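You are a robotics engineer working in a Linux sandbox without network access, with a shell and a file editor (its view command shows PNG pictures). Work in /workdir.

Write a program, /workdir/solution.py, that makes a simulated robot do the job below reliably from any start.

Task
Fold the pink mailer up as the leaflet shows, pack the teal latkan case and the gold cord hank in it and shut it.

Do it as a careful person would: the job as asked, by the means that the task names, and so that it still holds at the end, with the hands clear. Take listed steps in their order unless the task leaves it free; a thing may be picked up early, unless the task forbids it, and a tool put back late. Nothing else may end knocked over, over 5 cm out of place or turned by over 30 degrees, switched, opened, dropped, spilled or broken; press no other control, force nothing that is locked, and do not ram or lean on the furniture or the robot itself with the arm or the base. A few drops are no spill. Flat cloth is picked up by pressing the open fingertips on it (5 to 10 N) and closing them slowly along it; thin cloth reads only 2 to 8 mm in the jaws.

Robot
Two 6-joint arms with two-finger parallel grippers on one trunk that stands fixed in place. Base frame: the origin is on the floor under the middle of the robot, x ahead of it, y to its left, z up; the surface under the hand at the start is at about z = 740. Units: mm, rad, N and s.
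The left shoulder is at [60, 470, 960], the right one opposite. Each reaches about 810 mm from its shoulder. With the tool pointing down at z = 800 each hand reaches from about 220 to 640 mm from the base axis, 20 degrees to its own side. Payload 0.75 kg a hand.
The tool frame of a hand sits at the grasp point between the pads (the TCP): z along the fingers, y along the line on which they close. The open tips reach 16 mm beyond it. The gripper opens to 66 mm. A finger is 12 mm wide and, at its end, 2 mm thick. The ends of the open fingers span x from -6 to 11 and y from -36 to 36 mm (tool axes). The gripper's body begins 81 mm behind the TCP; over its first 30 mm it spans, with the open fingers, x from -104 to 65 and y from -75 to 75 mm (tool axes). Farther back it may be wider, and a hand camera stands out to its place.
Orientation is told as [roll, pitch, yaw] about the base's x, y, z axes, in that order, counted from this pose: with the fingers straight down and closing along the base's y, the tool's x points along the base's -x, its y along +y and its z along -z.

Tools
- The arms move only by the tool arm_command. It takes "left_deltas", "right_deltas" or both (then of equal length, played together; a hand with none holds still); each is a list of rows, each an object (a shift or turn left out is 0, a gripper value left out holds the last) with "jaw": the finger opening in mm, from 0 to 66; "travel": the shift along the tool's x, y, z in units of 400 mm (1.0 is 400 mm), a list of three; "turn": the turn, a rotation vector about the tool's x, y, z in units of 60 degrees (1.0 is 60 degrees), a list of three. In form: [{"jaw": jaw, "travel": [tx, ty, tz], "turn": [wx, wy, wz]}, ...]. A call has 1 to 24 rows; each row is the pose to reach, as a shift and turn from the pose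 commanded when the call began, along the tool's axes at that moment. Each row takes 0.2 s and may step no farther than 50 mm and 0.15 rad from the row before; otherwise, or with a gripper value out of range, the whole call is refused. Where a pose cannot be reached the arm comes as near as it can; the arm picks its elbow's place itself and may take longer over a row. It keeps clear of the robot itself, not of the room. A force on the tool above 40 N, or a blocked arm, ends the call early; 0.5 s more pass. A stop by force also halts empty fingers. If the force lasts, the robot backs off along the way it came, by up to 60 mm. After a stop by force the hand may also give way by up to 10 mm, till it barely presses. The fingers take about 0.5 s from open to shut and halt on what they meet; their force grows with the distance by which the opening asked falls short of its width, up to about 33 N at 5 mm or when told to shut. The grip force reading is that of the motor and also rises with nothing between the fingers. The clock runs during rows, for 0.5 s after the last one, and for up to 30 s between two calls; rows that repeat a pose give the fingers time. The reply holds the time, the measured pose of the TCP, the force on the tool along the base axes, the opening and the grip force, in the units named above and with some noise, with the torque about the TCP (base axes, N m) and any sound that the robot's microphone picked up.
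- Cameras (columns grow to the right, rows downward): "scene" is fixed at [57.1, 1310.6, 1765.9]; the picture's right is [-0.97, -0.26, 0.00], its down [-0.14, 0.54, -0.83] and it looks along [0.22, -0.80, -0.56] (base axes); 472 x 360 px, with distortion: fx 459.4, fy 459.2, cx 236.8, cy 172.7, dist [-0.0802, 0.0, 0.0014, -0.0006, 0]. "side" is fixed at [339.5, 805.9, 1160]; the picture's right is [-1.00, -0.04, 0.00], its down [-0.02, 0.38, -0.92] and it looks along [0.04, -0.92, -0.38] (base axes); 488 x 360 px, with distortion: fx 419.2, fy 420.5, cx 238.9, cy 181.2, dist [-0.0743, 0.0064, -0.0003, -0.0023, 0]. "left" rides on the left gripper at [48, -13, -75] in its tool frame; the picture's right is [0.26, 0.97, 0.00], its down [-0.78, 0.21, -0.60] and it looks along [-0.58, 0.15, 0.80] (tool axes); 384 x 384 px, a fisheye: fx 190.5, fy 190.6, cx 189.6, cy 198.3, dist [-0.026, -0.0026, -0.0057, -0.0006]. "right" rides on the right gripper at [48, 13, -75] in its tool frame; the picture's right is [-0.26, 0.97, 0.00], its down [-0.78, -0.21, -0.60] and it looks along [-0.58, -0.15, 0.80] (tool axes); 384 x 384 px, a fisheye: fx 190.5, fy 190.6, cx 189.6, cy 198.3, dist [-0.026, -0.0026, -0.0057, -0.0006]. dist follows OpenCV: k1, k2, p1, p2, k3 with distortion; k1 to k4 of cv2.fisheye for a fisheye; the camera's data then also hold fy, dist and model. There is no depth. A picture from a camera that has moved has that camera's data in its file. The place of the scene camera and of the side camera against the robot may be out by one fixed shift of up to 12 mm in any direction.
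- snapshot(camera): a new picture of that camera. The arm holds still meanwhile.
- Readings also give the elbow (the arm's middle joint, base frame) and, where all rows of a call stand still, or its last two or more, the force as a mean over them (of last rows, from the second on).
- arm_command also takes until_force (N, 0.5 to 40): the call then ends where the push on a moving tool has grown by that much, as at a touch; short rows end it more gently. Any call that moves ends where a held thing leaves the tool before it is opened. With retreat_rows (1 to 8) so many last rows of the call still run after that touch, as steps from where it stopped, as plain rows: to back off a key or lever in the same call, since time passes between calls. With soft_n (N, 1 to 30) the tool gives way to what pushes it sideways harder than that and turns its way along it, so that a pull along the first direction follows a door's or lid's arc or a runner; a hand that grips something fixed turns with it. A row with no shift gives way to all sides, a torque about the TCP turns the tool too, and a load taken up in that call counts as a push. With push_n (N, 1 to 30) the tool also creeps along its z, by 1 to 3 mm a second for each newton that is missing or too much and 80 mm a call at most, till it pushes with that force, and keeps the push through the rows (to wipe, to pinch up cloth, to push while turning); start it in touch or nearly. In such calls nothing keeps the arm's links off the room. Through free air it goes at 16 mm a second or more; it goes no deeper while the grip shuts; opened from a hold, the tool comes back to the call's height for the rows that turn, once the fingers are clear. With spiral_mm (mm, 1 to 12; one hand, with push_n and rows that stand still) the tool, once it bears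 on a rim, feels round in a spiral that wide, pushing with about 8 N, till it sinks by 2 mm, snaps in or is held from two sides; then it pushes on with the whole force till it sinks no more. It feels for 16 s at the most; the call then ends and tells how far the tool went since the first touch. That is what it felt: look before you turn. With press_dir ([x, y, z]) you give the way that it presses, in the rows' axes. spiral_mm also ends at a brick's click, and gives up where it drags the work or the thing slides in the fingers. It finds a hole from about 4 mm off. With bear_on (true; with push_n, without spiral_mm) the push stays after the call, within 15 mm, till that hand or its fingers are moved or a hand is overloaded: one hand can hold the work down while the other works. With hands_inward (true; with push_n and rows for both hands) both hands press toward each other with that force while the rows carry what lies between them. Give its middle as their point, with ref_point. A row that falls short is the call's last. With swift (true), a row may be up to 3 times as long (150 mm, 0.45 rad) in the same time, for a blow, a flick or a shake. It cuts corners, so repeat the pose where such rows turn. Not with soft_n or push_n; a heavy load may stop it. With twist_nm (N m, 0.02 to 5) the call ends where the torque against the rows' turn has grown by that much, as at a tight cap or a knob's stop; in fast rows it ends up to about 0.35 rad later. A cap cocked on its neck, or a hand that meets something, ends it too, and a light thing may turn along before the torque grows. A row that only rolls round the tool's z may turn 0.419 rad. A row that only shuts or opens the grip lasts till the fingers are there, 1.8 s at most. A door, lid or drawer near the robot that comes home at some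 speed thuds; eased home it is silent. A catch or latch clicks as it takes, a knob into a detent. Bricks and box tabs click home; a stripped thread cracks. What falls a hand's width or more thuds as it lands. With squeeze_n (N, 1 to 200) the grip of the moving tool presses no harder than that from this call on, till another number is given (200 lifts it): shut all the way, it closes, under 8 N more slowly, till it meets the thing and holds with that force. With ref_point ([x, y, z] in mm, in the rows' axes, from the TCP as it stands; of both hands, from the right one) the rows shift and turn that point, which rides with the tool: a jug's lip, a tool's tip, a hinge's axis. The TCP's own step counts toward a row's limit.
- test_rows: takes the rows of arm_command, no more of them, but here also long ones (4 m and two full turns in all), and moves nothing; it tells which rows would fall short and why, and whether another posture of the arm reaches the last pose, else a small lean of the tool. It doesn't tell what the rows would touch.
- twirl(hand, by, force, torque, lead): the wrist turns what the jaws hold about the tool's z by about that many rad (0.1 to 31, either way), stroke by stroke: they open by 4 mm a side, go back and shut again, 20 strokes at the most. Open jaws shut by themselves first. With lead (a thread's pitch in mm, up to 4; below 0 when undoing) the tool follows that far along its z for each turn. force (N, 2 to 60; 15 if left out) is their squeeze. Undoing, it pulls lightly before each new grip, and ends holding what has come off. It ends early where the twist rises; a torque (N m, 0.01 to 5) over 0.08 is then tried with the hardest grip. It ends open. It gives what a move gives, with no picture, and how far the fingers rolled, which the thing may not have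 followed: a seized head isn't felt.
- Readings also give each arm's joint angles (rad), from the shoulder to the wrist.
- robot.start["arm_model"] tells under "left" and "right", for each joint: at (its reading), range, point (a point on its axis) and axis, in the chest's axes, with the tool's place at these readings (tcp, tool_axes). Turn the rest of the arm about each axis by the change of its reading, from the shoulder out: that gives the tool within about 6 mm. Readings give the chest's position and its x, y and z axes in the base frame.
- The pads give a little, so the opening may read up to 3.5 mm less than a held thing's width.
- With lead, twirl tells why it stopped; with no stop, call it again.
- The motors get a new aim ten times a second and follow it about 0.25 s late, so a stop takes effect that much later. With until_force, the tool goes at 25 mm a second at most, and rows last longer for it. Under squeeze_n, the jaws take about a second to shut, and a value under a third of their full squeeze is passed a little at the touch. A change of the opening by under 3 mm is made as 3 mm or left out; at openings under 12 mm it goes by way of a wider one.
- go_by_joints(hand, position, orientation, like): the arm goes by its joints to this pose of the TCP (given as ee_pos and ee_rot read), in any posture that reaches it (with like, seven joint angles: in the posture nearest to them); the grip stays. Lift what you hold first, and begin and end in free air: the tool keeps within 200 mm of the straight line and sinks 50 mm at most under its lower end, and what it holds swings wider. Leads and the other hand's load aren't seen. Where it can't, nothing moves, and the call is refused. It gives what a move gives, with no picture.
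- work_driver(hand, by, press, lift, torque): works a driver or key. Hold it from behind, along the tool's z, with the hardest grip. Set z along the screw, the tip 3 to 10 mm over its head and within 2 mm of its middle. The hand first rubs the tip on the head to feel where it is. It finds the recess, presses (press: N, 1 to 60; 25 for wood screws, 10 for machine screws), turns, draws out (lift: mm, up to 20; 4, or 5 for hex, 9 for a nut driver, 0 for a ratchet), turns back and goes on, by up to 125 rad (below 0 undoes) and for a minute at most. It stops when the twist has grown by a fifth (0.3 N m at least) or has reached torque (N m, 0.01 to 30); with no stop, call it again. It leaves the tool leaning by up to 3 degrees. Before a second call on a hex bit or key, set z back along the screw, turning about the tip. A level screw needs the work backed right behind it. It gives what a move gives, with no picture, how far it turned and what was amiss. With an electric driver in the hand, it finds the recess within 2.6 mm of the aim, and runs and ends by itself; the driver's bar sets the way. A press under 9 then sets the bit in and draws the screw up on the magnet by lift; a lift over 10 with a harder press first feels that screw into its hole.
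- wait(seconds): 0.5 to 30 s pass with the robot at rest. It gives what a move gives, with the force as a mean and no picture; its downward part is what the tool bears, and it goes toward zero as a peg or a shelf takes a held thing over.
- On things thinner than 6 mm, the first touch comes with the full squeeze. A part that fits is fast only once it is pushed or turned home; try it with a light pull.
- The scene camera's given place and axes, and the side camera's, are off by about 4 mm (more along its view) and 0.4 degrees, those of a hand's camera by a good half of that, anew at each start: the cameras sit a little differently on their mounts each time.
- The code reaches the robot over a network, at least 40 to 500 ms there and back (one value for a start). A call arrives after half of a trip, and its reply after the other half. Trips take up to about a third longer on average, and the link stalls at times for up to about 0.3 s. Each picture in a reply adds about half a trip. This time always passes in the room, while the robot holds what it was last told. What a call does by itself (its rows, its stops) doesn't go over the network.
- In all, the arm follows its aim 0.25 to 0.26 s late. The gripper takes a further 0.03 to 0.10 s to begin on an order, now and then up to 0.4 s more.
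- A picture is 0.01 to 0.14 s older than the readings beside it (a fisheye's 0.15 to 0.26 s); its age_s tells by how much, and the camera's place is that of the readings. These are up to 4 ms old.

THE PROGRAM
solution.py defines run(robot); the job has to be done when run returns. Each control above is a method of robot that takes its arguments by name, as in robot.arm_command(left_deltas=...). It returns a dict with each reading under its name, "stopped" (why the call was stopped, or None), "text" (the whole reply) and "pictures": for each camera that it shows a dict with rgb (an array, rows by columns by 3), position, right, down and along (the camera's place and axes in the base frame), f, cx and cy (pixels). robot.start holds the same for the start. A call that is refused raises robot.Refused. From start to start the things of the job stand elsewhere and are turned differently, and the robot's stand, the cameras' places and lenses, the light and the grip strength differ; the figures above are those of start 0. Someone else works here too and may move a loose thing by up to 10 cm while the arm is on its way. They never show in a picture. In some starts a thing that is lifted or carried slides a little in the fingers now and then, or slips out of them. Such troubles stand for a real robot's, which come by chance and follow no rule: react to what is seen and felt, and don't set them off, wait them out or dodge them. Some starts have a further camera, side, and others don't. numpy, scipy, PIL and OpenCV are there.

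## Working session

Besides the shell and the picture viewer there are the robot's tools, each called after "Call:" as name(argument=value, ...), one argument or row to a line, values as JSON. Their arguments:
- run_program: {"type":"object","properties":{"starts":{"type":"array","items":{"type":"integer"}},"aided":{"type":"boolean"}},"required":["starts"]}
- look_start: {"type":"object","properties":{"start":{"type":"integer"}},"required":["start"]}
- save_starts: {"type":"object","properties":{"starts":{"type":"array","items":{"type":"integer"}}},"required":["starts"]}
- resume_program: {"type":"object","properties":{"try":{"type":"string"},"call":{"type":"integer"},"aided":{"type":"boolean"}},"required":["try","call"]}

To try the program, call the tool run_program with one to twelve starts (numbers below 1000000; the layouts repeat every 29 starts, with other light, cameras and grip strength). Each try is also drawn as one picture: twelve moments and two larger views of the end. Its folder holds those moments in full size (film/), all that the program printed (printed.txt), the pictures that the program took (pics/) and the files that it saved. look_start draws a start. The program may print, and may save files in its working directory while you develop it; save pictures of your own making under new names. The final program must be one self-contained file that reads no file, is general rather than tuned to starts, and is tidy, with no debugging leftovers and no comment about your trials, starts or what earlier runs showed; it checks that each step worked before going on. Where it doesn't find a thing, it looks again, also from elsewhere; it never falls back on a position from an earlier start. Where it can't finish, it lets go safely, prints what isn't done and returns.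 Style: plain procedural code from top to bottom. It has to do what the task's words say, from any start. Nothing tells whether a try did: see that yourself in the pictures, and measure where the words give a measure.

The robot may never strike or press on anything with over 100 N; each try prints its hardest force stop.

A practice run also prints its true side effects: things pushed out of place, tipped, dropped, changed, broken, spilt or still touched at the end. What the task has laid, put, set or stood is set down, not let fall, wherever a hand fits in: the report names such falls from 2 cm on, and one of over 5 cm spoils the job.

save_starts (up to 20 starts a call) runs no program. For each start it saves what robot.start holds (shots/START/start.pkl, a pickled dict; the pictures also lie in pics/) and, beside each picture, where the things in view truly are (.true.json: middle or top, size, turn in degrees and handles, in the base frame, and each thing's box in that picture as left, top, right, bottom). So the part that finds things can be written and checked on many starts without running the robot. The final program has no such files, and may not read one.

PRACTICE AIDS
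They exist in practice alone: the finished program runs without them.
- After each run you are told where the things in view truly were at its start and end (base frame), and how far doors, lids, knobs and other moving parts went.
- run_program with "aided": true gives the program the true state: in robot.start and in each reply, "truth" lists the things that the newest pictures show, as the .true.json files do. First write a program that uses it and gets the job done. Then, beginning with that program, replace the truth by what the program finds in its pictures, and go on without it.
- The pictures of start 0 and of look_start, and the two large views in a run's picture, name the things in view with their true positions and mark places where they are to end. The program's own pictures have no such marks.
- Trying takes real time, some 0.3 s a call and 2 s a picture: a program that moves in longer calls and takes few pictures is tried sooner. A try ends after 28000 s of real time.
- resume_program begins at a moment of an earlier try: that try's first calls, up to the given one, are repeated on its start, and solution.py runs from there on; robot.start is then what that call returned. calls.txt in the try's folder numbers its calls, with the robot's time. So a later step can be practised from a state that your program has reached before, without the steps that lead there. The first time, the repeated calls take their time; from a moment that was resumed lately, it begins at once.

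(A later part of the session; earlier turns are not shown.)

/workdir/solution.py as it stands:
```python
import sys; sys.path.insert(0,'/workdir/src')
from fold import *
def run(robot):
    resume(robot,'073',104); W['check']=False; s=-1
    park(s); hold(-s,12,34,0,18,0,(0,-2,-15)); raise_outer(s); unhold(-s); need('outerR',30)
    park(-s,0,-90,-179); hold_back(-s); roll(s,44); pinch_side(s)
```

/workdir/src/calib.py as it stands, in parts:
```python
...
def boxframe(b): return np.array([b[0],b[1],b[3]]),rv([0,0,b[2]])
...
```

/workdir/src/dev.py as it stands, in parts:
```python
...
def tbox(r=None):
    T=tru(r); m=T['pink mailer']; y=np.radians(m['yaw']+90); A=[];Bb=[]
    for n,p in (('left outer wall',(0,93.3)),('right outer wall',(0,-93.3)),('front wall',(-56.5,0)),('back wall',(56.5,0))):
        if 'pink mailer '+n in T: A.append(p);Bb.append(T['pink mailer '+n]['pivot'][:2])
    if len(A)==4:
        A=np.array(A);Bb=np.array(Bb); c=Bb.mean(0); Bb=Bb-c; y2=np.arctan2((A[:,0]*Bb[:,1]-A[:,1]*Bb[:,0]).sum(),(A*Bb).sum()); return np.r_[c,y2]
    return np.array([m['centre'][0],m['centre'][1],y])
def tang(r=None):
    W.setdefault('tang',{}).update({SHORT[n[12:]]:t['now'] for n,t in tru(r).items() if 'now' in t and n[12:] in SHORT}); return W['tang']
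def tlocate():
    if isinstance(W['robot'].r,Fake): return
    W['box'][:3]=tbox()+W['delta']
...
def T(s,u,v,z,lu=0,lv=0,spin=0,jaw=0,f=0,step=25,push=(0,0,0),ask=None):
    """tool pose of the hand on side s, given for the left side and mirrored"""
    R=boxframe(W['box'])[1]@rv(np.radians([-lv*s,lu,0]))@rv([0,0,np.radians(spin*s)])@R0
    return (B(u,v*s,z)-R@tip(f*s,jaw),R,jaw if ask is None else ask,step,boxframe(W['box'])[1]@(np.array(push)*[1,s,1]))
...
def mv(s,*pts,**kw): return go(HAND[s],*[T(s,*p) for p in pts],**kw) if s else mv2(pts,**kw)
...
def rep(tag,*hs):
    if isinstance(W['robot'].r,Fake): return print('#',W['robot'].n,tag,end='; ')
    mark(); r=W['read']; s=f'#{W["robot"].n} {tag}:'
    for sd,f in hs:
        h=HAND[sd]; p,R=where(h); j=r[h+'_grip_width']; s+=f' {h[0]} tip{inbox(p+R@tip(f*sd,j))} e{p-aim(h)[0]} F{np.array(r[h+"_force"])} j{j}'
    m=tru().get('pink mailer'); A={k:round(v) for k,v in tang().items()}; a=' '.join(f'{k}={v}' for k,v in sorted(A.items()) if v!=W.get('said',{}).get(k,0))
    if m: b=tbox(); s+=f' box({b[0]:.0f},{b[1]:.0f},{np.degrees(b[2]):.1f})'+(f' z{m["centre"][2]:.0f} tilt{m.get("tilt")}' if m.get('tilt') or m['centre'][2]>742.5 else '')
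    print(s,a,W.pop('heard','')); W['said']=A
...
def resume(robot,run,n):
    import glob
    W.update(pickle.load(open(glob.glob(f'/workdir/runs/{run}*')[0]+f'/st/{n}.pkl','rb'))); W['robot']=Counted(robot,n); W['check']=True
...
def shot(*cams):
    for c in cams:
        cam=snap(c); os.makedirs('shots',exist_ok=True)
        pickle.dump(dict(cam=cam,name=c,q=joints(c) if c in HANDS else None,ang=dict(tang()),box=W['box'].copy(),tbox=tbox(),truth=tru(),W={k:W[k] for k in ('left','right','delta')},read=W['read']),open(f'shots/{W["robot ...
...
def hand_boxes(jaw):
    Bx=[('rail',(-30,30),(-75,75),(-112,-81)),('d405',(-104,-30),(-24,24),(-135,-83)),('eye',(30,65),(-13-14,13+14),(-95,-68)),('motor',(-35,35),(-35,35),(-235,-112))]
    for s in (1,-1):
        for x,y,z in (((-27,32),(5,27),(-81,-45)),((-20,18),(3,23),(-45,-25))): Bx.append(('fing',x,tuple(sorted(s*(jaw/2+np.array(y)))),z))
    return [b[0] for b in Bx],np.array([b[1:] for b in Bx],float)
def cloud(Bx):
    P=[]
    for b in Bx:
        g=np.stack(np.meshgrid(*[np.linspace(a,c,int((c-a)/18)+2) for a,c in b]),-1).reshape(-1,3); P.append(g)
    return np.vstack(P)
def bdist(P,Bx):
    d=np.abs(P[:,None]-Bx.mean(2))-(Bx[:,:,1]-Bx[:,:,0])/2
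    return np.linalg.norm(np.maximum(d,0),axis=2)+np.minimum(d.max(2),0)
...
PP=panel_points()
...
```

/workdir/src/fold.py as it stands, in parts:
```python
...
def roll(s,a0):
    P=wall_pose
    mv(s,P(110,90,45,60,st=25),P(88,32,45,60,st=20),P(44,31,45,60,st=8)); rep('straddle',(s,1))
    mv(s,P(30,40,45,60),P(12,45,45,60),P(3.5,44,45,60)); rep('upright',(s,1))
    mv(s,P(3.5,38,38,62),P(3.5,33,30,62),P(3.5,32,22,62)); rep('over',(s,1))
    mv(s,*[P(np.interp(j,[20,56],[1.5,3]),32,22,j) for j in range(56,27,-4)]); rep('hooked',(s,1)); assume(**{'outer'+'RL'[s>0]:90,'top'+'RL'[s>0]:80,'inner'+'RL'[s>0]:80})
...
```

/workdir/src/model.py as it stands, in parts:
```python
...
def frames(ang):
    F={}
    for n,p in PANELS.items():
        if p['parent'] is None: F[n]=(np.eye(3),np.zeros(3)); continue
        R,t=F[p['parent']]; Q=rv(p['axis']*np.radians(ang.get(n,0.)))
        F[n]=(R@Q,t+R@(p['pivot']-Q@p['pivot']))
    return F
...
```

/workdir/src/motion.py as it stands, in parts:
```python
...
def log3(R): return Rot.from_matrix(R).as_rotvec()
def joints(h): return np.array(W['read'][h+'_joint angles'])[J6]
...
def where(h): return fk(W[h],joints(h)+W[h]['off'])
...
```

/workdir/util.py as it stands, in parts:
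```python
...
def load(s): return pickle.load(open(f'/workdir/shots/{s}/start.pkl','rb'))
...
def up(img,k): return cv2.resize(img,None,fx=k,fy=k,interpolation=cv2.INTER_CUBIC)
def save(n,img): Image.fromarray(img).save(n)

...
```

```bash
cd /workdir && cat runs/073*/printed.txt | cut -c1-260 | tail -32; cat runs/073*/solution.py; cat src/model.py | head -40
```

```text
4 20 6 [28, 57, 23, 56] 21.9 6.5
0 19 7 [42, 49, 37, 52] 21.0 3.8
-3 19 7 [49, 45, 45, 49] 20.4 2.4
-6 18 8 [64, 38, 51, 46] 18.9 4.4
-10 18 10 [78, 34, 57, 45] 17.7 1.2
#102 dwell: l tip[  4.  158.4   6.5] e[-1.9 -1.2  0.5] F[-7.1 16.  25.3] j17.4 r tip[   6.8 -158.5    6. ] e[ 0.8  1.7 -0. ] F[ -2.7 -12.   21.8] j18.9 box(364,6,-1.0) innerL=33 innerR=44 outerL=0 outerR=0 topL=80 topR=58 
#104 open: box(364,4,-1.0) innerL=30 innerR=30 topL=46 topR=32 
#106 hold: r tip[ 11.2 -33.8   2.9] e[-0.8  0.2  0.1] F[ 0.6 -1.8 26.7] j0.0 box(364,5,-0.9)  
#107 push: l tip[  2.8 162.7   1.7] e[ 2.7  4.3 -0.6] F[-7.  14.5  7.4] j0.0 r tip[ 10.9 -34.2   2.4] e[-1.1 -0.3 -0.4] F[ 0.6 -3.6 25.1] j0.0 box(365,5,-1.2) topL=54 
#108 raised: l tip[  1.9 109.4  61.2] e[ 1.7 -1.   4.2] F[-3.3  2.9  2.1] j0.0 r tip[ 11.3 -35.2   2.3] e[-0.7 -1.2 -0.5] F[-1.1 -4.5 26.2] j0.0 box(365,4,-1.3) outerL=78 topL=47 
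#110 free: box(365,4,-1.3) outerL=43 
#115 gripped: r tip[ 63.3 -94.3  30.8] e[ 2.3  0.1 -2.5] F[-4.1 -2.5  1.5] j1.8 box(367,2,-2.0) bearR=78 topL=46 
#116 raised: r tip[ 36.3 -96.   24.4] e[ 1.1 -1.5 -1.1] F[ 4.6  1.  12.1] j1.8 l tip[ -4.6 196.  101.9] e[-2.1  3.2  0.5] F[ 1.3 -1.2 -1.2] j0.0 box(368,2,-5.0) back=90 bearR=76 
#117 straddle: l tip[-28.  135.8  31.8] e[ 1.9 -1.6  0.6] F[-1.8  3.3  2.7] j59.7 box(368,2,-5.0) bearR=75 innerL=36 outerL=65 topL=60 
#118 upright: l tip[-28.4  98.   43.3] e[ 2.   1.1 -0.7] F[-2.   5.   2.4] j60.0 box(368,2,-5.0) bearL=90 fearL=90 innerL=31 outerL=90 topL=47 
#119 over: l tip[-30.8  95.7  31.5] e[-0.6 -0.3 -0.9] F[-3.   4.2  2.6] j60.3 box(367,1,-4.0) bearR=76 innerL=41 topL=66 
#120 hooked: l tip[-31.2  94.7  30.2] e[-1.2  0.3 -2. ] F[ 3.1 -5.3 -1.7] j23.1 box(366,0,-4.0) bearL=91 bearR=77 fearL=89 innerL=67 outerL=89 topL=90 
#121 ready: l tip[-31.1  93.3  42.5] e[-1.2 -1.2  0.5] F[-1.2  2.8 -0.2] j16.8 box(367,1,-4.0) z745 tilt2 bearL=90 innerL=71 outerR=2 topL=92 
#122 clamp: l tip[-30.9  93.7  42.5] e[-1.1 -2.2  0.8] F[-2.2  1.3  0.1] j16.8 box(367,1,-4.0) z745 tilt2 innerL=72 
#123 clamp: l tip[-31.3  93.6  42.7] e[-1.6 -3.1  1.1] F[-0.9  0.  -0.3] j16.5 box(367,1,-4.0) z745 tilt2 bearR=76 topL=91 
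#124 rock: l tip[-31.7  94.7  39.9] e[-1.7 -2.7 -1.9] F[-1.5  1.3  3.2] j15.9 box(366,2,-4.0) z742 tilt1 innerL=73 outerR=1 
#125 rock: l tip[-26.7  96.7  45.3] e[ 3.8 -1.   3.5] F[-1.9  5.2 11.6] j16.5 box(369,3,-6.0) z745 tilt2 bearR=75 innerL=74 outerR=2 topL=90 
#126 rock: l tip[-28.4  98.5  39.4] e[ 1.7 -1.1 -3.1] F[ 1.8 -0.9 11.3] j18.0 box(368,4,-6.0) bearR=74 fearL=90 innerL=79 outerL=90 outerR=1 topL=85 
#127 rock: l tip[-29.5 100.3  39.9] e[ 0.4 -2.5 -3.1] F[ 1.6 -3.  14.2] j20.4 box(368,4,-6.0) bearL=95 fearL=93 innerL=80 topL=84 
#128 rock: l tip[-29.4 102.2  43. ] e[ 0.5 -4.2 -0.9] F[ 1.4 -2.9 15.6] j23.1 box(368,4,-6.0) innerL=81 topL=83 
import sys; sys.path.insert(0,'/workdir/src')
from fold import *
def run(robot):
    resume(robot,'071',96); W['check']=False; u=6; LR=((1,1),(-1,1))
    Q=lambda v,z,lv,j,F=0,H=0,st=6:(u,v,z,0,lv,0,j,-1,st,(0,-H,-F))
    for lv,j,H in ((4,20,6),(0,19,7),(-3,19,7),(-6,18,8),(-10,18,10),(-13,16,12),(-17,15,14)):
        mv(0,*[Q(142,2.8,lv,j,15,H)]*3); A=tang(); print(lv,j,H,[round(A[k]) for k in ('topL','innerL','topR','innerR')],W['read']['left_grip_width'],W['read']['left_finger_force'])
        if A['topL']>68: break
    W['robot'].wait(seconds=20); rep('dwell',*LR)
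    mv(0,Q(142,2.8,lv,j+2,10,0),Q(140,2.8,lv*.6,28,6),Q(138,3,lv*.2,44,2),Q(136,8,2,54)); mv(0,Q(136,30,5,56,st=15),Q(136,100,5,56,st=25)); tlocate(); rep('open')
    park(1); hold(-1,12,34,0,18,0,(0,-2,-15)); raise_outer(1); unhold(-1); need('outerL',30)
    park(-1,0,-90,-179); hold_back(-1); roll(1,44); pinch_side(1)
import numpy as np, cv2
from kin import rv, Rot
HALF=1.3
def build():
    P={}
    def add(n,par,piv,ax,poly): P[n]=dict(parent=par,pivot=np.array([*piv,0.]),axis=np.array([*ax,0.]),poly=np.array([[u,v,0.] for u,v in poly]))
    def sym(h): return h+[(u,-v) for u,v in h[::-1]]
    add('base',None,(0,0),(0,1),sym([(-56.5,93.3),(56.5,93.3)]))
    add('front','base',(-56.5,0),(0,1),sym([(-109,3),(-112,8),(-118.5,10.5),(-118.5,90),(-56.5,90)]))
    add('back','base',(56.5,0),(0,-1),sym([(56.5,90),(119.4,90)]))
    add('lid','back',(119.4,0),(0,-1),sym([(119.4,82),(229,82)]))
    add('tuck','lid',(229,0),(0,-1),sym([(229,77),(266,77),(276,74.3),(283,67),(285.5,57)]))
    for s,k in ((1,'L'),(-1,'R')):
        def side(n,par,v,poly): add(n+k,par if par in P else par+k,(0,s*v),(s,0),[(a,s*b) for a,b in poly])
        side('fear','front',90,[(-60,90),(-117,90),(-117,116),(-102,141),(-60,141)])
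        side('bear','back',90,[(60,90),(118,90),(118,116),(102.5,141),(60,141)])
        side('outer','base',93.3,[(-56.5,93.3),(56.5,93.3),(56.5,156.3),(-56.5,156.3)])
        side('top','outer',156.3,[(-53.5,156.3),(53.5,156.3),(53.5,163.2),(-53.5,163.2)])
        side('inner','top',163.2,[(-53.5,163.2),(53.5,163.2),(51,223),(-51,223)])
        side('wing','lid',82,[(123.5,82),(221.5,82),(204,135),(170,135),(153,125),(139,113),(129,99)])
    return P
PANELS=build()
def frames(ang):
    F={}
    for n,p in PANELS.items():
        if p['parent'] is None: F[n]=(np.eye(3),np.zeros(3)); continue
        R,t=F[p['parent']]; Q=rv(p['axis']*np.radians(ang.get(n,0.)))
        F[n]=(R@Q,t+R@(p['pivot']-Q@p['pivot']))
    return F
def lens(cam,X):
    x,y,z=X[...,0],X[...,1],X[...,2]; k=cam['dist']
    if cam['model']=='fisheye':
        r=np.hypot(x,y)+1e-9; th=np.minimum(np.arctan2(r,z),1.45); t2=th*th
        s=th*(1+t2*(k[0]+t2*(k[1]+t2*(k[2]+t2*k[3]))))/r; a,b=x*s,y*s
    else:
        z=np.maximum(z,1e-3); a,b=x/z,y/z; r2=np.minimum(a*a+b*b,1.5); g=1+r2*(k[0]+r2*(k[1]+r2*k[4]))
        a,b=a*g+2*k[2]*a*b+k[3]*(r2+2*a*a), b*g+k[2]*(r2+2*b*b)+2*k[3]*a*b
    return np.stack([cam['f']*a+cam['cx'],cam['fy']*b+cam['cy']],-1)
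def campose(cam): return np.array(cam['position'],float), Rot.from_matrix(np.array([cam['right'],cam['down'],cam['along']]).T).as_matrix()
def outline(step=5):
```

```bash
cd /workdir
cat > solution.py <<'E'
import sys; sys.path.insert(0,'/workdir/src')
from fold import *
def run(robot):
    resume(robot,'073',120); W['check']=False; s=1
    def P(v,z,lv,j,ask=None,F=0,lu=-15): return (-23,93.3+v,z,lu,lv,0,j,1,6,(0,0,-F),ask)
    mv(s,P(1.5,26,12,30,lu=-11),P(1.5,20,4,34),P(1.5,16,-4,36)); rep('deep',(s,1))
    for lv,j,ask in ((-5,30,26),(-6,24,18),(-6,16,8),(-6,11,0),(-10,10,0)):
        mv(s,*[P(1.5,15,lv,j,ask,2)]*3); rep('clamp',(s,1)); print(W['read']['left_finger_force'])
    shot('side','scene')
E
```

```text
(no output)
```

Call:
resume_program(
  try="073_start18",
  call=120,
  aided=true,
)

```text
start 18: the program ran to its end; ended at 443 s after 8 calls; force stops 0; side effects: order box right back ear is still touched; order box left side is still touched; order box left inner is still touched; order box lid is still touched; order box left dust is still touched; picture: runs/075_start18/film.png
truly, at the start (base frame, mm): pink mailer middle [314.0, 49.0, 741.0], turned -91.0 degrees; teal latkan case middle [396.0, 345.0, 749.0], turned 25.0 degrees; pink mailer inside top [318.0, 49.0, 743.0], turned -91.0 degrees; gold cord hank middle [410.0, -287.0, 748.0], turned -156.0 degrees; pink mailer left back ear middle [404.0, 162.0, 741.0], turned to 0.0 degrees (shut 90.0, open 0.0); pink mailer left outer wall middle [317.0, 174.0, 741.0], turned to -0.0 degrees (shut 90.0, open 0.0); pink mailer left wall top middle [318.0, 209.0, 741.0], turned to 0.0 degrees (shut 90.0, open 0.0); pink mailer left inner wall middle [319.0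, 243.0, 741.0], turned to 0.0 degrees (shut 90.0, open 0.0); pink mailer left lid wing middle [492.0, 150.0, 741.0], turned to 0.0 degrees (shut 90.0, open 0.0); pink mailer back wall middle [402.0, 47.0, 741.0], turned to -0.0 degrees (shut 90.0, open 0.0); pink mailer left front ear middle [231.0, 166.0, 741.0], turned to -0.0 degrees (shut 90.0, open 0.0); pink mailer lid middle [489.0, 45.0, 741.0], turned to -0.0 degrees (shut 90.0, open 0.0); pink mailer right outer wall middle [311.0, -76.0, 741.0], turned to -0.0 degrees (shut 90.0, open 0.0); pink mailer right wall top middle [310.0, -111.0, 741.0], turned to 0.0 degrees (shut 90.0, open 0.0); pink mailer right front ear middle [225.0, -64.0, 741.0], turned to -0.0 degrees (shut 90.0, open 0.0); pink mailer right inner wall middle [309.0, -145.0, 741.0], turned to 0.0 degrees (shut 90.0, open 0.0)
truly, at the end (base frame, mm): pink mailer middle [377.0, 1.0, 750.0], turned -100.0 degrees; teal latkan case middle [396.0, 345.0, 749.0], turned 25.0 degrees; pink mailer inside top [381.0, 0.0, 751.0], turned -100.0 degrees; gold cord hank middle [410.0, -287.0, 748.0], turned -156.0 degrees; pink mailer right back ear middle [391.0, -102.0, 771.0], turned to 73.9 degrees (shut 90.0, open 0.0); pink mailer left front ear middle [359.0, 93.0, 790.0], turned to 89.5 degrees (shut 90.0, open 0.0); pink mailer left inner wall middle [391.0, 80.0, 792.0], turned to 103.2 degrees (shut 90.0, open 0.0); pink mailer left outer wall middle [392.0, 90.0, 790.0], turned to 89.9 degrees (shut 90.0, open 0.0); pink mailer left wall top middle [391.0, 84.0, 822.0], turned to 70.9 degrees (shut 90.0, open 0.0); pink mailer right outer wall middle [355.0, -121.0, 741.0], turned to 5.2 degrees (shut 90.0, open 0.0); pink mailer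 left back ear middle [422.0, 82.0, 788.0], turned to 89.5 degrees (shut 90.0, open 0.0); pink mailer right front ear middle [327.0, -85.0, 773.0], turned to 86.8 degrees (shut 90.0, open 0.0); pink mailer right wall top middle [349.0, -155.0, 743.0], turned to 32.2 degrees (shut 90.0, open 0.0); pink mailer right inner wall middle [346.0, -172.0, 773.0], turned to 29.8 degrees (shut 90.0, open 0.0); pink mailer right lid wing middle [407.0, -122.0, 858.0], turned to 0.1 degrees (shut 90.0, open 0.0); pink mailer front wall middle [318.0, 9.0, 781.0], turned to 86.0 degrees (shut 90.0, open 0.0)
truly, parts that move: pink mailer left back ear turns from 90 (shut) to 0 (open) degrees: 0 at the start, 0 to 90.8 on the way, 89.5 at the end; pink mailer left outer wall turns from 90 (shut) to 0 (open) degrees: -0 at the start, -0 to 90.3 on the way, 89.9 at the end; pink mailer left wall top turns from 90 (shut) to 0 (open) degrees: 0 at the start, 0 to 90.1 on the way, 70.9 at the end; pink mailer left inner wall turns from 90 (shut) to 0 (open) degrees: 0 at the start, 0 to 103.2 on the way, 103.2 at the end; pink mailer left lid wing turns from 90 (shut) to 0 (open) degrees: 0 at the start, -1 to 0 on the way, -1 at the end; pink mailer back wall turns from 90 (shut) to 0 (open) degrees: -0 at the start, -0 to 89.8 on the way, 89.8 at the end; pink mailer left front ear turns from 90 (shut) to 0 (open) degrees: -0 at the start, -0 to 89.8 on the way, 89.5 at the end; pink mailer lid turns from 90 (shut) to 0 (open) degrees: -0 at the start, -0.8 to -0 on the way, -0.8 at the end
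#121 deep: l tip[  0.1 104.1  36.6] e[26.1  9.  21.6] F[ 0.4 22.3 19.4] j34.5 box(378,3,-11.0) z745 tilt2 bearR=72 fearL=89 innerL=66 outerL=89 outerR=2 topL=89 
#122 clamp: l tip[  0.6 101.1  36.3] e[25.8  6.9 22.3] F[ 2.1 21.5 19.6] j26.7 box(379,3,-11.0) z745 tilt2 innerL=73 topL=90 
1.4
#123 clamp: l tip[ 0.7 98.2 37.1] e[25.3  3.2 23.1] F[ 2.9 17.7 21.2] j22.8 box(378,2,-11.0) z746 tilt3 fearL=90 innerL=79 outerL=90 outerR=3 topL=86 
19.7
#124 clamp: l tip[-1.8 96.6 37.5] e[22.   0.4 23.2] F[ 7.   5.2 15.1] j17.7 box(376,1,-10.0) z746 tilt3 bearR=73 fearL=89 innerL=95 outerL=89 topL=76 
23.1
#125 clamp: l tip[-3.6 96.3 37.6] e[20.  -1.9 23. ] F[ 7.3  1.4 13.1] j17.1 box(376,1,-9.0) z746 tilt3 innerL=97 topL=75 
21.1
#126 clamp: l tip[-1.6 95.1 45.7] e[21.8 -3.2 31. ] F[-0.5 20.5 24.5] j16.2 box(376,1,-10.0) z750 tilt5 bearR=74 fearL=90 innerL=103 outerL=90 outerR=5 topL=71 
18.4
```

```bash
cd /workdir && cat show.py | head -20; ls runs/075*/ runs/075*/pics runs/075*/film; python3 show.py 075 side,scene 3 2>&1 | tail -3
```

```text
import sys,glob
from util import *
run=glob.glob(f'/workdir/runs/{sys.argv[1]}*')[0]; fs=sorted(glob.glob(run+'/pics/*.png'))
sel=sys.argv[2]; k=float(sys.argv[3]) if len(sys.argv)>3 else 1.25
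if ':' in sel: a,b=sel.split(':'); fs=fs[int(a) if a else None:int(b) if b else None]
else: fs=[f for n in sel.split(',') for f in fs if os.path.basename(f).startswith(n.zfill(3)+'_') or os.path.basename(f)==n+'.png']
ims=[]
for f in fs:
    im=np.array(Image.open(f).convert('RGB')); im=(255*(im/255.)**.8).astype(np.uint8)
    x=max(0,(im.shape[1]-384)//2); c=np.zeros((384,384,3),np.uint8); im=im[:384,x:x+384]; c[:im.shape[0],:im.shape[1]]=im; c=up(c,k)
    cv2.putText(c,os.path.basename(f)[:-4],(3,14),0,.5,(255,255,0),1); ims.append(c)
n=min(len(ims),int(1950/(384*k))); ims+=[ims[0]*0]*(-len(ims)%n)
save('/workdir/v/m.png',np.vstack([np.hstack(ims[i:i+n]) for i in range(0,len(ims),n)]))
runs/075_start18/:
calls.txt
film
film.png
pics
printed.txt
shots
solution.py
st

runs/075_start18/film:
00_369s.png
01_369s.png
02_395s.png
03_395s.png
04_419s.png
05_419s.png
06_441s.png
07_441s.png
08_442s.png
09_442s.png
10_443s.png
11_443s.png

runs/075_start18/pics:
172_side.json
172_side.png
173_scene.json
173_scene.png
    n=min(len(ims),int(1950/(384*k))); ims+=[ims[0]*0]*(-len(ims)%n)
                                             ~~~^^^
IndexError: list index out of range
```

```bash
cd /workdir && python3 -c "
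from util import *
a=np.array(Image.open('runs/075_start18/pics/172_side.png').convert('RGB'));b=np.array(Image.open('runs/075_start18/pics/173_scene.png').convert('RGB'))
a=(255*(a/255.)**.7).astype(np.uint8);b=(255*(b/255.)**.7).astype(np.uint8)
print(a.shape,b.shape)
save('v/m.png',np.hstack([up(a[:360],2),up(b[:360],2)]))"
```

```text
(360, 488, 3) (360, 472, 3)
```

View /workdir/v/m.png

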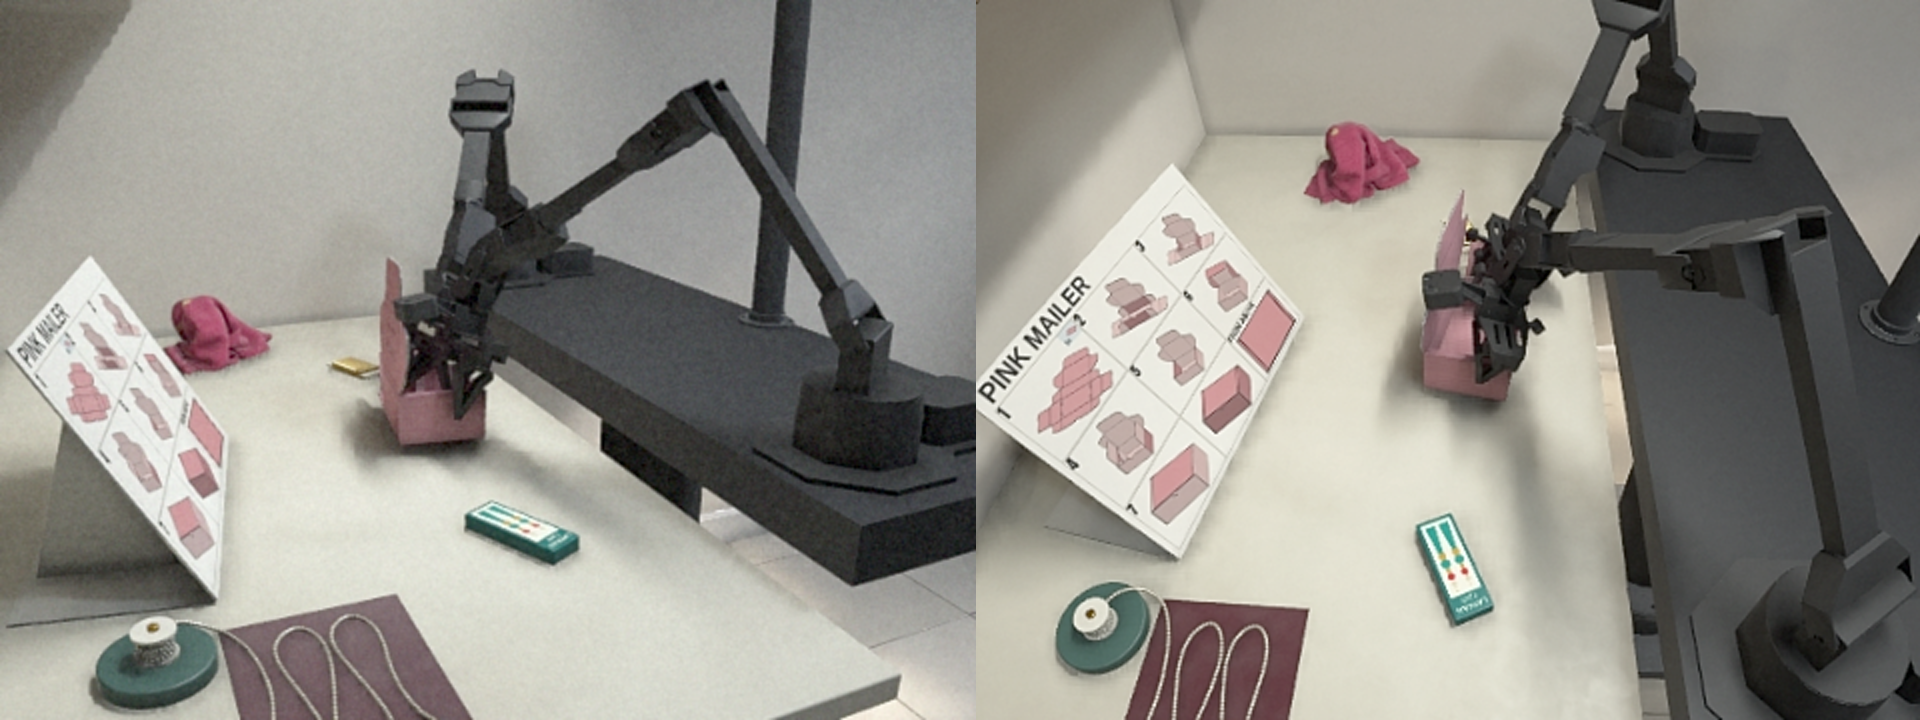

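```bash
cd /workdir && cat dry.py; cat > an10.py <<'E'
import sys; sys.path.insert(0,'/workdir/src')
from fold import *
for n in (120,121,124):
    W.update(pickle.load(open(f'/workdir/runs/{"073" if n==120 else "075"}_start18/st/{n}.pkl','rb')))
    for h in HANDS: print(n,h,np.round((joints(h)-W[h]['q'])*1000), np.round(joints(h),2), W['read'][h+'_force'],W['read'][h+'_moment'])
    b=W['box'].copy(); W['box'][:3]=tbox()+W['delta']
    F=frames(tang()); o,RB=boxframe(W['box']); PX=np.vstack([o+(PP[k]@F[k][0].T+F[k][1])@RB.T for k in PP]); PN=[k for k in PP for _ in PP[k]]
    S={h:(*where(h),*hand_boxes(W['read'][h+'_grip_width'])) for h in HANDS}
    for h in HANDS:
        p,R,N,Bx=S[h]; D=bdist((PX-p)@R,Bx); print(h,[(N[b],PN[D[:,b].argmin()],round(D[:,b].min())) for b in range(len(N)) if D[:,b].min()<10])
        C=p+cloud(Bx)@R.T; p2,R2,N2,B2=S[HANDS[1-HANDS.index(h)]]; D=bdist((C-p2)@R2,B2); print('  other',N2[D.min(0).argmin()],D.min().round(), 'euler',np.degrees(log3(RB.T@R@R0.T)))
E
python3 an10.py
```

```text
import sys,os; sys.path.insert(0,'/workdir'); sys.path.insert(0,'/workdir/src')
os.makedirs('/tmp/dry',exist_ok=True); os.chdir('/tmp/dry')
import dev,solution
solution.run(dev.Fake(None))
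120 left [  1.   2.   6.  12.  -9. -11.] [0.8 0.5 1.9 0.5 0.4 0.4] [3.1, -5.3, -1.7] [0.05, 0.09, -0.01]
120 right [-5. -1.  7. -6. -6. -0.] [ 1.   0.6  1.8 -0.8  0.5 -1.6] [2.3, 0.2, 16.2] [-0.04, -0.28, -0.07]
left [('d405', 'wingL', -4)]
  other rail 84.0 euler [-22.2  -7.8  -1. ]
right [('eye', 'wingR', 6), ('fing', 'bearR', 4), ('fing', 'fearR', 8), ('fing', 'fearR', 5)]
  other rail 83.0 euler [  44.4    5.7 -160.5]
121 left [-52. -41.  -6. -10.   7. 116.] [ 1.   0.6  1.6 -0.3  0.8  1.3] [0.4, 22.3, 19.4] [-2.95, -0.68, 1.23]
121 right [-7. -1.  8. -1.  1. 15.] [ 1.   0.6  1.8 -0.8  0.5 -1.6] [-1.8, -7.3, 19.8] [0.24, -0.2, -0.23]
left [('d405', 'lid', -1), ('fing', 'outerL', 8)]
  other rail 38.0 euler [  2.7 -16.8  15.6]
right [('eye', 'wingR', 5), ('fing', 'bearR', 4), ('fing', 'fearR', 6), ('fing', 'fearR', 4)]
  other rail 38.0 euler [  42.6    7.9 -155.2]
124 left [-39. -43.  -9.  -6. -10. 120.] [ 1.   0.6  1.6 -0.4  0.8  1.3] [7.0, 5.2, 15.1] [-2.65, -0.3, 0.84]
124 right [-7. -2. 12.  1.  1. 17.] [ 1.   0.6  1.8 -0.8  0.5 -1.6] [-1.2, -7.1, 19.9] [0.18, -0.15, -0.21]
left [('d405', 'wingL', 0), ('fing', 'topL', 8)]
  other rail 39.0 euler [  3.2 -17.2  14.1]
right [('eye', 'wingR', 4), ('fing', 'bearR', 4), ('fing', 'fearR', 6), ('fing', 'fearR', 3)]
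  other rail 40.0 euler [  42.7    7.4 -156.3]
```

```bash
cd /workdir && cat > an10.py <<'E'
import sys; sys.path.insert(0,'/workdir/src')
from fold import *
W.update(pickle.load(open(f'/workdir/runs/073_start18/st/120.pkl','rb')))
W['box'][:3]=tbox()+W['delta']
F=frames({**tang(),'front':87,'back':89}); o,RB=boxframe(W['box']); keys=['front','back','lid','wingL']
def dense(n):
    Q=PANELS[n]['poly']; return np.vstack([PP[n]]+[np.linspace(a,b,int(np.linalg.norm(b-a)/2)+2) for a,b in zip(Q,np.roll(Q,-1,0))])
PX={k:o+(dense(k)@F[k][0].T+F[k][1])@RB.T for k in keys}
def fing(jaw):
    out=[]
    for s in (1,-1):
        for z0 in range(-45,17,4): d=17-z0; out.append(((-2.5-d*.364,7.5+d*.213),tuple(sorted(s*(jaw/2+np.array([d*.1,2.4+d*.42])))),(z0,z0+4)))
    return np.array(out)
for z in (14,20,26):
  for lu in (-10,-15,-20,-25,-30,-35):
    best=[]
    for u in range(-40,30,2):
        p,R=T(1,u,94.8,z,lu,-6,0,30,1)[:2]; N,Bx=hand_boxes(30); Bx=np.vstack([Bx[[0,1,2,3,4,6]],fing(30)])
        a=bdist((PX['front']-p)@R,Bx).min()-1.4; b=min(bdist((PX[k]-p)@R,Bx).min() for k in keys[1:])-1.4
        best.append((min(a,b),u,a,b))
    print(z,lu,np.round(max(best),0))
E
python3 an10.py
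```

```text
14 -10 [  1. -30.   1.   1.]
14 -15 [ -2. -26.  -2.   7.]
14 -20 [-0. -8. -0.  1.]
14 -25 [2. 2. 3. 2.]
14 -30 [ 2. 10.  2.  6.]
14 -35 [-2. 12. -2. 16.]
20 -10 [  1. -30.   3.   1.]
20 -15 [  3. -24.   3.   6.]
20 -20 [ 1. -8.  2.  1.]
20 -25 [4. 0. 4. 4.]
20 -30 [ 6. 10.  6.  7.]
20 -35 [ 1. 14.  1. 14.]
26 -10 [  3. -32.   3.   3.]
26 -15 [  6. -24.   6.   6.]
26 -20 [  5. -18.   5.  11.]
26 -25 [5. 0. 6. 5.]
26 -30 [8. 8. 8. 8.]
26 -35 [ 6. 14.  6. 14.]
```

```bash
cd /workdir
cat > solution.py <<'E'
import sys; sys.path.insert(0,'/workdir/src')
from fold import *
def run(robot):
    resume(robot,'073',120); W['check']=False; s=1; tlocate()
    def P(u,v,z,lu,lv,j,ask=None,F=0): return (u,93.3+v,z,lu,lv,0,j,1,6,(0,0,-F),ask)
    mv(s,P(-36,1.5,32,-9,22,30),P(-34,1.5,32,-13,12,30)); rep('back',(s,1))
    mv(s,P(-26,1.5,29,-18,4,31),P(-21,1.5,26,-20,-4,32)); rep('deep',(s,1))
    for lv,j,ask in ((-5,26,22),(-6,20,10),(-6,14,0),(-6,11,0),(-10,10,0)):
        mv(s,*[P(-21,1.5,25,-20,lv,j,ask,2)]*3); rep('clamp',(s,1)); print(W['read']['left_finger_force'])
E
```

```text
(no output)
```

Call:
resume_program(
  try="073_start18",
  call=120,
  aided=true,
)

```text
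start 18: the program ran to its end; ended at 443 s after 7 calls; force stops 0; side effects: order box right back ear is still touched; order box left side is still touched; order box left inner is still touched; picture: runs/076_start18/film.png
truly, at the start (base frame, mm): pink mailer middle [314.0, 49.0, 741.0], turned -91.0 degrees; teal latkan case middle [396.0, 345.0, 749.0], turned 25.0 degrees; pink mailer inside top [318.0, 49.0, 743.0], turned -91.0 degrees; gold cord hank middle [410.0, -287.0, 748.0], turned -156.0 degrees; pink mailer left back ear middle [404.0, 162.0, 741.0], turned to 0.0 degrees (shut 90.0, open 0.0); pink mailer left outer wall middle [317.0, 174.0, 741.0], turned to -0.0 degrees (shut 90.0, open 0.0); pink mailer left wall top middle [318.0, 209.0, 741.0], turned to 0.0 degrees (shut 90.0, open 0.0); pink mailer left inner wall middle [319.0, 243.0, 741.0], turned to 0.0 degrees (shut 90.0, open 0.0); pink mailer left lid wing middle [492.0, 150.0, 741.0], turned to 0.0 degrees (shut 90.0, open 0.0); pink mailer back wall middle [402.0, 47.0, 741.0], turned to -0.0 degrees (shut 90.0, open 0.0); pink mailer left front ear middle [231.0, 166.0, 741.0], turned to -0.0 degrees (shut 90.0, open 0.0); pink mailer lid middle [489.0, 45.0, 741.0], turned to -0.0 degrees (shut 90.0, open 0.0); pink mailer right outer wall middle [311.0, -76.0, 741.0], turned to -0.0 degrees (shut 90.0, open 0.0); pink mailer right wall top middle [310.0, -111.0, 741.0], turned to 0.0 degrees (shut 90.0, open 0.0); pink mailer right front ear middle [225.0, -64.0, 741.0], turned to -0.0 degrees (shut 90.0, open 0.0); pink mailer right inner wall middle [309.0, -145.0, 741.0], turned to 0.0 degrees (shut 90.0, open 0.0)
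truly, at the end (base frame, mm): pink mailer middle [367.0, -3.0, 743.0], turned -94.0 degrees; teal latkan case middle [396.0, 345.0, 749.0], turned 25.0 degrees; pink mailer inside top [371.0, -3.0, 745.0], turned -94.0 degrees; gold cord hank middle [410.0, -287.0, 748.0], turned -156.0 degrees; pink mailer right back ear middle [392.0, -100.0, 771.0], turned to 78.4 degrees (shut 90.0, open 0.0); pink mailer left front ear middle [339.0, 88.0, 777.0], turned to 90.0 degrees (shut 90.0, open 0.0); pink mailer left inner wall middle [373.0, 83.0, 779.0], turned to 108.0 degrees (shut 90.0, open 0.0); pink mailer left outer wall middle [373.0, 89.0, 777.0], turned to 90.4 degrees (shut 90.0, open 0.0); pink mailer left wall top middle [373.0, 85.0, 809.0], turned to 72.1 degrees (shut 90.0, open 0.0); pink mailer right outer wall middle [359.0, -128.0, 742.0], turned to 1.1 degrees (shut 90.0, open 0.0); pink mailer left back ear middle [404.0, 84.0, 775.0], turned to 90.0 degrees (shut 90.0, open 0.0); pink mailer right front ear middle [328.0, -93.0, 773.0], turned to 86.8 degrees (shut 90.0, open 0.0); pink mailer right wall top middle [357.0, -162.0, 743.0], turned to 32.2 degrees (shut 90.0, open 0.0); pink mailer right inner wall middle [356.0, -179.0, 773.0], turned to 29.8 degrees (shut 90.0, open 0.0); pink mailer right lid wing middle [415.0, -114.0, 860.0], turned to 0.1 degrees (shut 90.0, open 0.0); pink mailer front wall middle [309.0, 0.0, 774.0], turned to 86.0 degrees (shut 90.0, open 0.0)
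truly, parts that move: pink mailer left back ear turns from 90 (shut) to 0 (open) degrees: 0 at the start, 0 to 93.4 on the way, 90 at the end; pink mailer left outer wall turns from 90 (shut) to 0 (open) degrees: -0 at the start, -0 to 90.5 on the way, 90.4 at the end; pink mailer left wall top turns from 90 (shut) to 0 (open) degrees: 0 at the start, 0 to 92.5 on the way, 72.1 at the end; pink mailer left inner wall turns from 90 (shut) to 0 (open) degrees: 0 at the start, 0 to 111.6 on the way, 108 at the end; pink mailer left lid wing turns from 90 (shut) to 0 (open) degrees: 0 at the start, 0 to 0 on the way, 0 at the end; pink mailer back wall turns from 90 (shut) to 0 (open) degrees: -0 at the start, -0 to -0 on the way, -0 at the end; pink mailer left front ear turns from 90 (shut) to 0 (open) degrees: -0 at the start, -0 to 92.4 on the way, 90 at the end; pink mailer lid turns from 90 (shut) to 0 (open) degrees: -0 at the start, -0 to -0 on the way, -0 at the end
#121 back: l tip[-35.2  96.9  30.2] e[-0.9  1.8 -1.7] F[-4.6  6.   2.4] j30.6 box(366,0,-4.0) bearL=91 bearR=77 fearL=89 innerL=57 outerL=89 topL=88 
#122 deep: l tip[-22.4  95.7  26.6] e[-1.2  1.4  0.6] F[-4.8  7.3  2.4] j30.9 box(367,0,-4.0) fearL=90 innerL=62 outerL=90 topL=92 
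#123 clamp: l tip[-21.6  94.5  25.7] e[-0.5  0.5  0.8] F[-3.1  6.8  5.3] j24.3 box(367,-1,-4.0) bearL=92 fearL=91 innerL=69 
10.6
#124 clamp: l tip[-21.5  93.9  26.2] e[-0.3  0.7  1.4] F[-4.4 10.7  9.8] j16.8 box(367,-2,-4.0) bearL=93 bearR=78 fearL=92 innerL=98 topL=73 
16.3
#125 clamp: l tip[-21.   92.6  25.6] e[0.  0.3 0.9] F[ 1.7 -4.9  2.4] j9.0 box(368,-3,-4.0) bearL=90 fearL=90 innerL=112 topL=68 
29.6
#126 clamp: l tip[-21.2  92.2  25.1] e[-0.2 -1.5  0.3] F[ 2.2 -6.3  0.7] j9.0 box(368,-3,-4.0)  
30.2
#127 clamp: l tip[-22.   93.2  28.9] e[-1.  -1.7  3.9] F[-4.8 10.3  7.6] j10.5 box(367,-3,-4.0) z743 tilt1 innerL=108 outerR=1 topL=72 
30.5
```

```bash
cd /workdir
cat > solution.py <<'E'
import sys; sys.path.insert(0,'/workdir/src')
from fold import *
def run(robot):
    resume(robot,'076',125); W['check']=False; s=1; tlocate()
    def P(u,v,z,lu,lv,j,ask=None,F=0,H=0): return (u,93.3+v,z,lu,lv,0,j,1,6,(0,H,-F),ask)
    for lv,j,ask,F in ((-5,10,0,8),(-5,10,6,8),(-5,10,8,8),(-5,10,9.5,8),(-10,10,6,12),(-14,11,6,14),(-18,12,0,16)):
        mv(s,*[P(-21,1.5,25,-20,lv,j,ask,F)]*3); rep('clamp',(s,1)); print(ask,W['read']['left_finger_force'])
        if W.get('clicks'): break
E
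```

```text
(no output)
```

Call:
resume_program(
  try="076_start18",
  call=125,
  aided=true,
)

```text
start 18: the program crashed; ended at 452 s after 7 calls; force stops 1, the hardest at 40 N; side effects: order box right back ear is still touched; order box left side is still touched; order box left inner is still touched; picture: runs/077_start18/film.png
truly, at the start (base frame, mm): pink mailer middle [314.0, 49.0, 741.0], turned -91.0 degrees; teal latkan case middle [396.0, 345.0, 749.0], turned 25.0 degrees; pink mailer inside top [318.0, 49.0, 743.0], turned -91.0 degrees; gold cord hank middle [410.0, -287.0, 748.0], turned -156.0 degrees; pink mailer left back ear middle [404.0, 162.0, 741.0], turned to 0.0 degrees (shut 90.0, open 0.0); pink mailer left outer wall middle [317.0, 174.0, 741.0], turned to -0.0 degrees (shut 90.0, open 0.0); pink mailer left wall top middle [318.0, 209.0, 741.0], turned to 0.0 degrees (shut 90.0, open 0.0); pink mailer left inner wall middle [319.0, 243.0, 741.0], turned to 0.0 degrees (shut 90.0, open 0.0); pink mailer left lid wing middle [492.0, 150.0, 741.0], turned to 0.0 degrees (shut 90.0, open 0.0); pink mailer back wall middle [402.0, 47.0, 741.0], turned to -0.0 degrees (shut 90.0, open 0.0); pink mailer left front ear middle [231.0, 166.0, 741.0], turned to -0.0 degrees (shut 90.0, open 0.0); pink mailer lid middle [489.0, 45.0, 741.0], turned to -0.0 degrees (shut 90.0, open 0.0); pink mailer right outer wall middle [311.0, -76.0, 741.0], turned to -0.0 degrees (shut 90.0, open 0.0); pink mailer right wall top middle [310.0, -111.0, 741.0], turned to 0.0 degrees (shut 90.0, open 0.0); pink mailer right front ear middle [225.0, -64.0, 741.0], turned to -0.0 degrees (shut 90.0, open 0.0); pink mailer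 right inner wall middle [309.0, -145.0, 741.0], turned to 0.0 degrees (shut 90.0, open 0.0)
truly, at the end (base frame, mm): pink mailer middle [370.0, -7.0, 745.0], turned -93.0 degrees; teal latkan case middle [396.0, 345.0, 749.0], turned 25.0 degrees; pink mailer inside top [374.0, -7.0, 746.0], turned -93.0 degrees; gold cord hank middle [410.0, -287.0, 748.0], turned -156.0 degrees; pink mailer right back ear middle [395.0, -104.0, 771.0], turned to 79.9 degrees (shut 90.0, open 0.0); pink mailer left front ear middle [341.0, 84.0, 779.0], turned to 90.0 degrees (shut 90.0, open 0.0); pink mailer left inner wall middle [375.0, 79.0, 781.0], turned to 107.3 degrees (shut 90.0, open 0.0); pink mailer left outer wall middle [375.0, 85.0, 779.0], turned to 90.4 degrees (shut 90.0, open 0.0); pink mailer left wall top middle [375.0, 80.0, 811.0], turned to 72.9 degrees (shut 90.0, open 0.0); pink mailer right outer wall middle [362.0, -132.0, 742.0], turned to 1.9 degrees (shut 90.0, open 0.0); pink mailer left back ear middle [405.0, 80.0, 777.0], turned to 90.0 degrees (shut 90.0, open 0.0); pink mailer right front ear middle [331.0, -97.0, 773.0], turned to 86.8 degrees (shut 90.0, open 0.0); pink mailer right wall top middle [361.0, -166.0, 743.0], turned to 32.2 degrees (shut 90.0, open 0.0); pink mailer right inner wall middle [360.0, -183.0, 773.0], turned to 29.8 degrees (shut 90.0, open 0.0); pink mailer right lid wing middle [418.0, -119.0, 859.0], turned to 0.1 degrees (shut 90.0, open 0.0); pink mailer front wall middle [311.0, -4.0, 776.0], turned to 85.8 degrees (shut 90.0, open 0.0)
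truly, parts that move: pink mailer left back ear turns from 90 (shut) to 0 (open) degrees: 0 at the start, 0 to 93.4 on the way, 90 at the end; pink mailer left outer wall turns from 90 (shut) to 0 (open) degrees: -0 at the start, -0 to 90.5 on the way, 90.4 at the end; pink mailer left wall top turns from 90 (shut) to 0 (open) degrees: 0 at the start, 0 to 92.5 on the way, 72.9 at the end; pink mailer left inner wall turns from 90 (shut) to 0 (open) degrees: 0 at the start, 0 to 111.5 on the way, 107.3 at the end; pink mailer left lid wing turns from 90 (shut) to 0 (open) degrees: 0 at the start, 0 to 0 on the way, 0 at the end; pink mailer back wall turns from 90 (shut) to 0 (open) degrees: -0 at the start, -0 to -0 on the way, -0 at the end; pink mailer left front ear turns from 90 (shut) to 0 (open) degrees: -0 at the start, -0 to 92.4 on the way, 90 at the end; pink mailer lid turns from 90 (shut) to 0 (open) degrees: -0 at the start, -0 to -0 on the way, -0 at the end
#126 clamp: l tip[-23.1  95.7  24.5] e[-1.8  1.5 -0.5] F[-2.   0.4 18.5] j9.0 box(368,-3,-4.0) bearL=90 fearL=90 innerL=111 topL=69 
0 29.8
#127 clamp: l tip[-23.2  95.5  24.8] e[-1.9  1.1 -0.1] F[-1.9  3.1  0.3] j9.3 box(368,-3,-4.0)  
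6 13.2
#128 clamp: l tip[-22.7  95.7  25. ] e[-1.5  1.2  0. ] F[-0.9  0.6  0.3] j9.6 box(368,-3,-4.0)  
8 7.1
#129 clamp: l tip[-23.3  96.2  24.9] e[-1.9  1.5 -0.1] F[-0.7  0.2  2. ] j9.9 box(368,-3,-4.0) innerL=109 topL=71 
9.5 3.0
#130 clamp: l tip[-22.2  98.5  25. ] e[-0.9  2.8 -0.1] F[-5.8 10.4 19.4] j11.7 box(368,-3,-4.0) innerL=108 topL=73 
6 24.9
#131 clamp: l tip[-22.5  97.5  30.5] e[-1.   1.8  5.3] F[-10.6  23.8  26. ] j13.2 box(368,-4,-4.0) z744 tilt1 bearR=79 innerL=107 outerR=1 
6 29.7
STOPPED stopped in row 2 (left hand): the force on the tool passed its limit a
Traceback (most recent call last):
  File "solution.py", line 7, in run
    mv(s,*[P(-21,1.5,25,-20,lv,j,ask,F)]*3); rep('clamp',(s,1)); print(ask,W['read']['left_finger_force'])
    ~~^^^^^^^^^^^^^^^^^^^^^^^^^^^^^^^^^^^^^
  File "/workdir/src/dev.py", line 32, in mv
    def mv(s,*pts,**kw): return go(HAND[s],*[T(s,*p) for p in pts],**kw) if s else mv2(pts,**kw)
                                ~~^^^^^^^^^^^^^^^^^^^^^^^^^^^^^^^^^^^^^^
  File "/workdir/src/motion.py", line 69, in go
    def go(h,*pts,step=25,**kw): return play({h:route(h,pts,step)},**kw)
                                        ~~~~^^^^^^^^^^^^^^^^^^^^^^^^^^^^
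  File "/workdir/src/motion.py", line 57, in play
    raise Stopped(r['stopped'])
motion.Stopped: stopped in row 2 (left hand): the force on the tool passed its limit at 40 N (the readings are from after the stop); the commanded pose is now the measured one
```

```bash
cd /workdir
cat > solution.py <<'E'
import sys; sys.path.insert(0,'/workdir/src')
from fold import *
def run(robot):
    resume(robot,'076',125); W['check']=False; s=1; tlocate()
    def P(lv,j,ask=None,F=0,H=0,z=25): return (-21,94.8,z,-20,lv,0,j,1,6,(0,H,-F),ask)
    def do(*L):
        for a in L:
            mv(s,*[P(*a)]*2); rep(str(a),(s,1)); print(W['read']['left_finger_force'],tang()['topL'])
    do((-5,10,9.5,0),(5,10,9.5,0),(6,10,0,2),(0,10,0,6),(-7,10,0,8),(-5,10,9.5,0),(-5,13,13),(-5,20,20),(-5,30,30))
E
```

```text
(no output)
```

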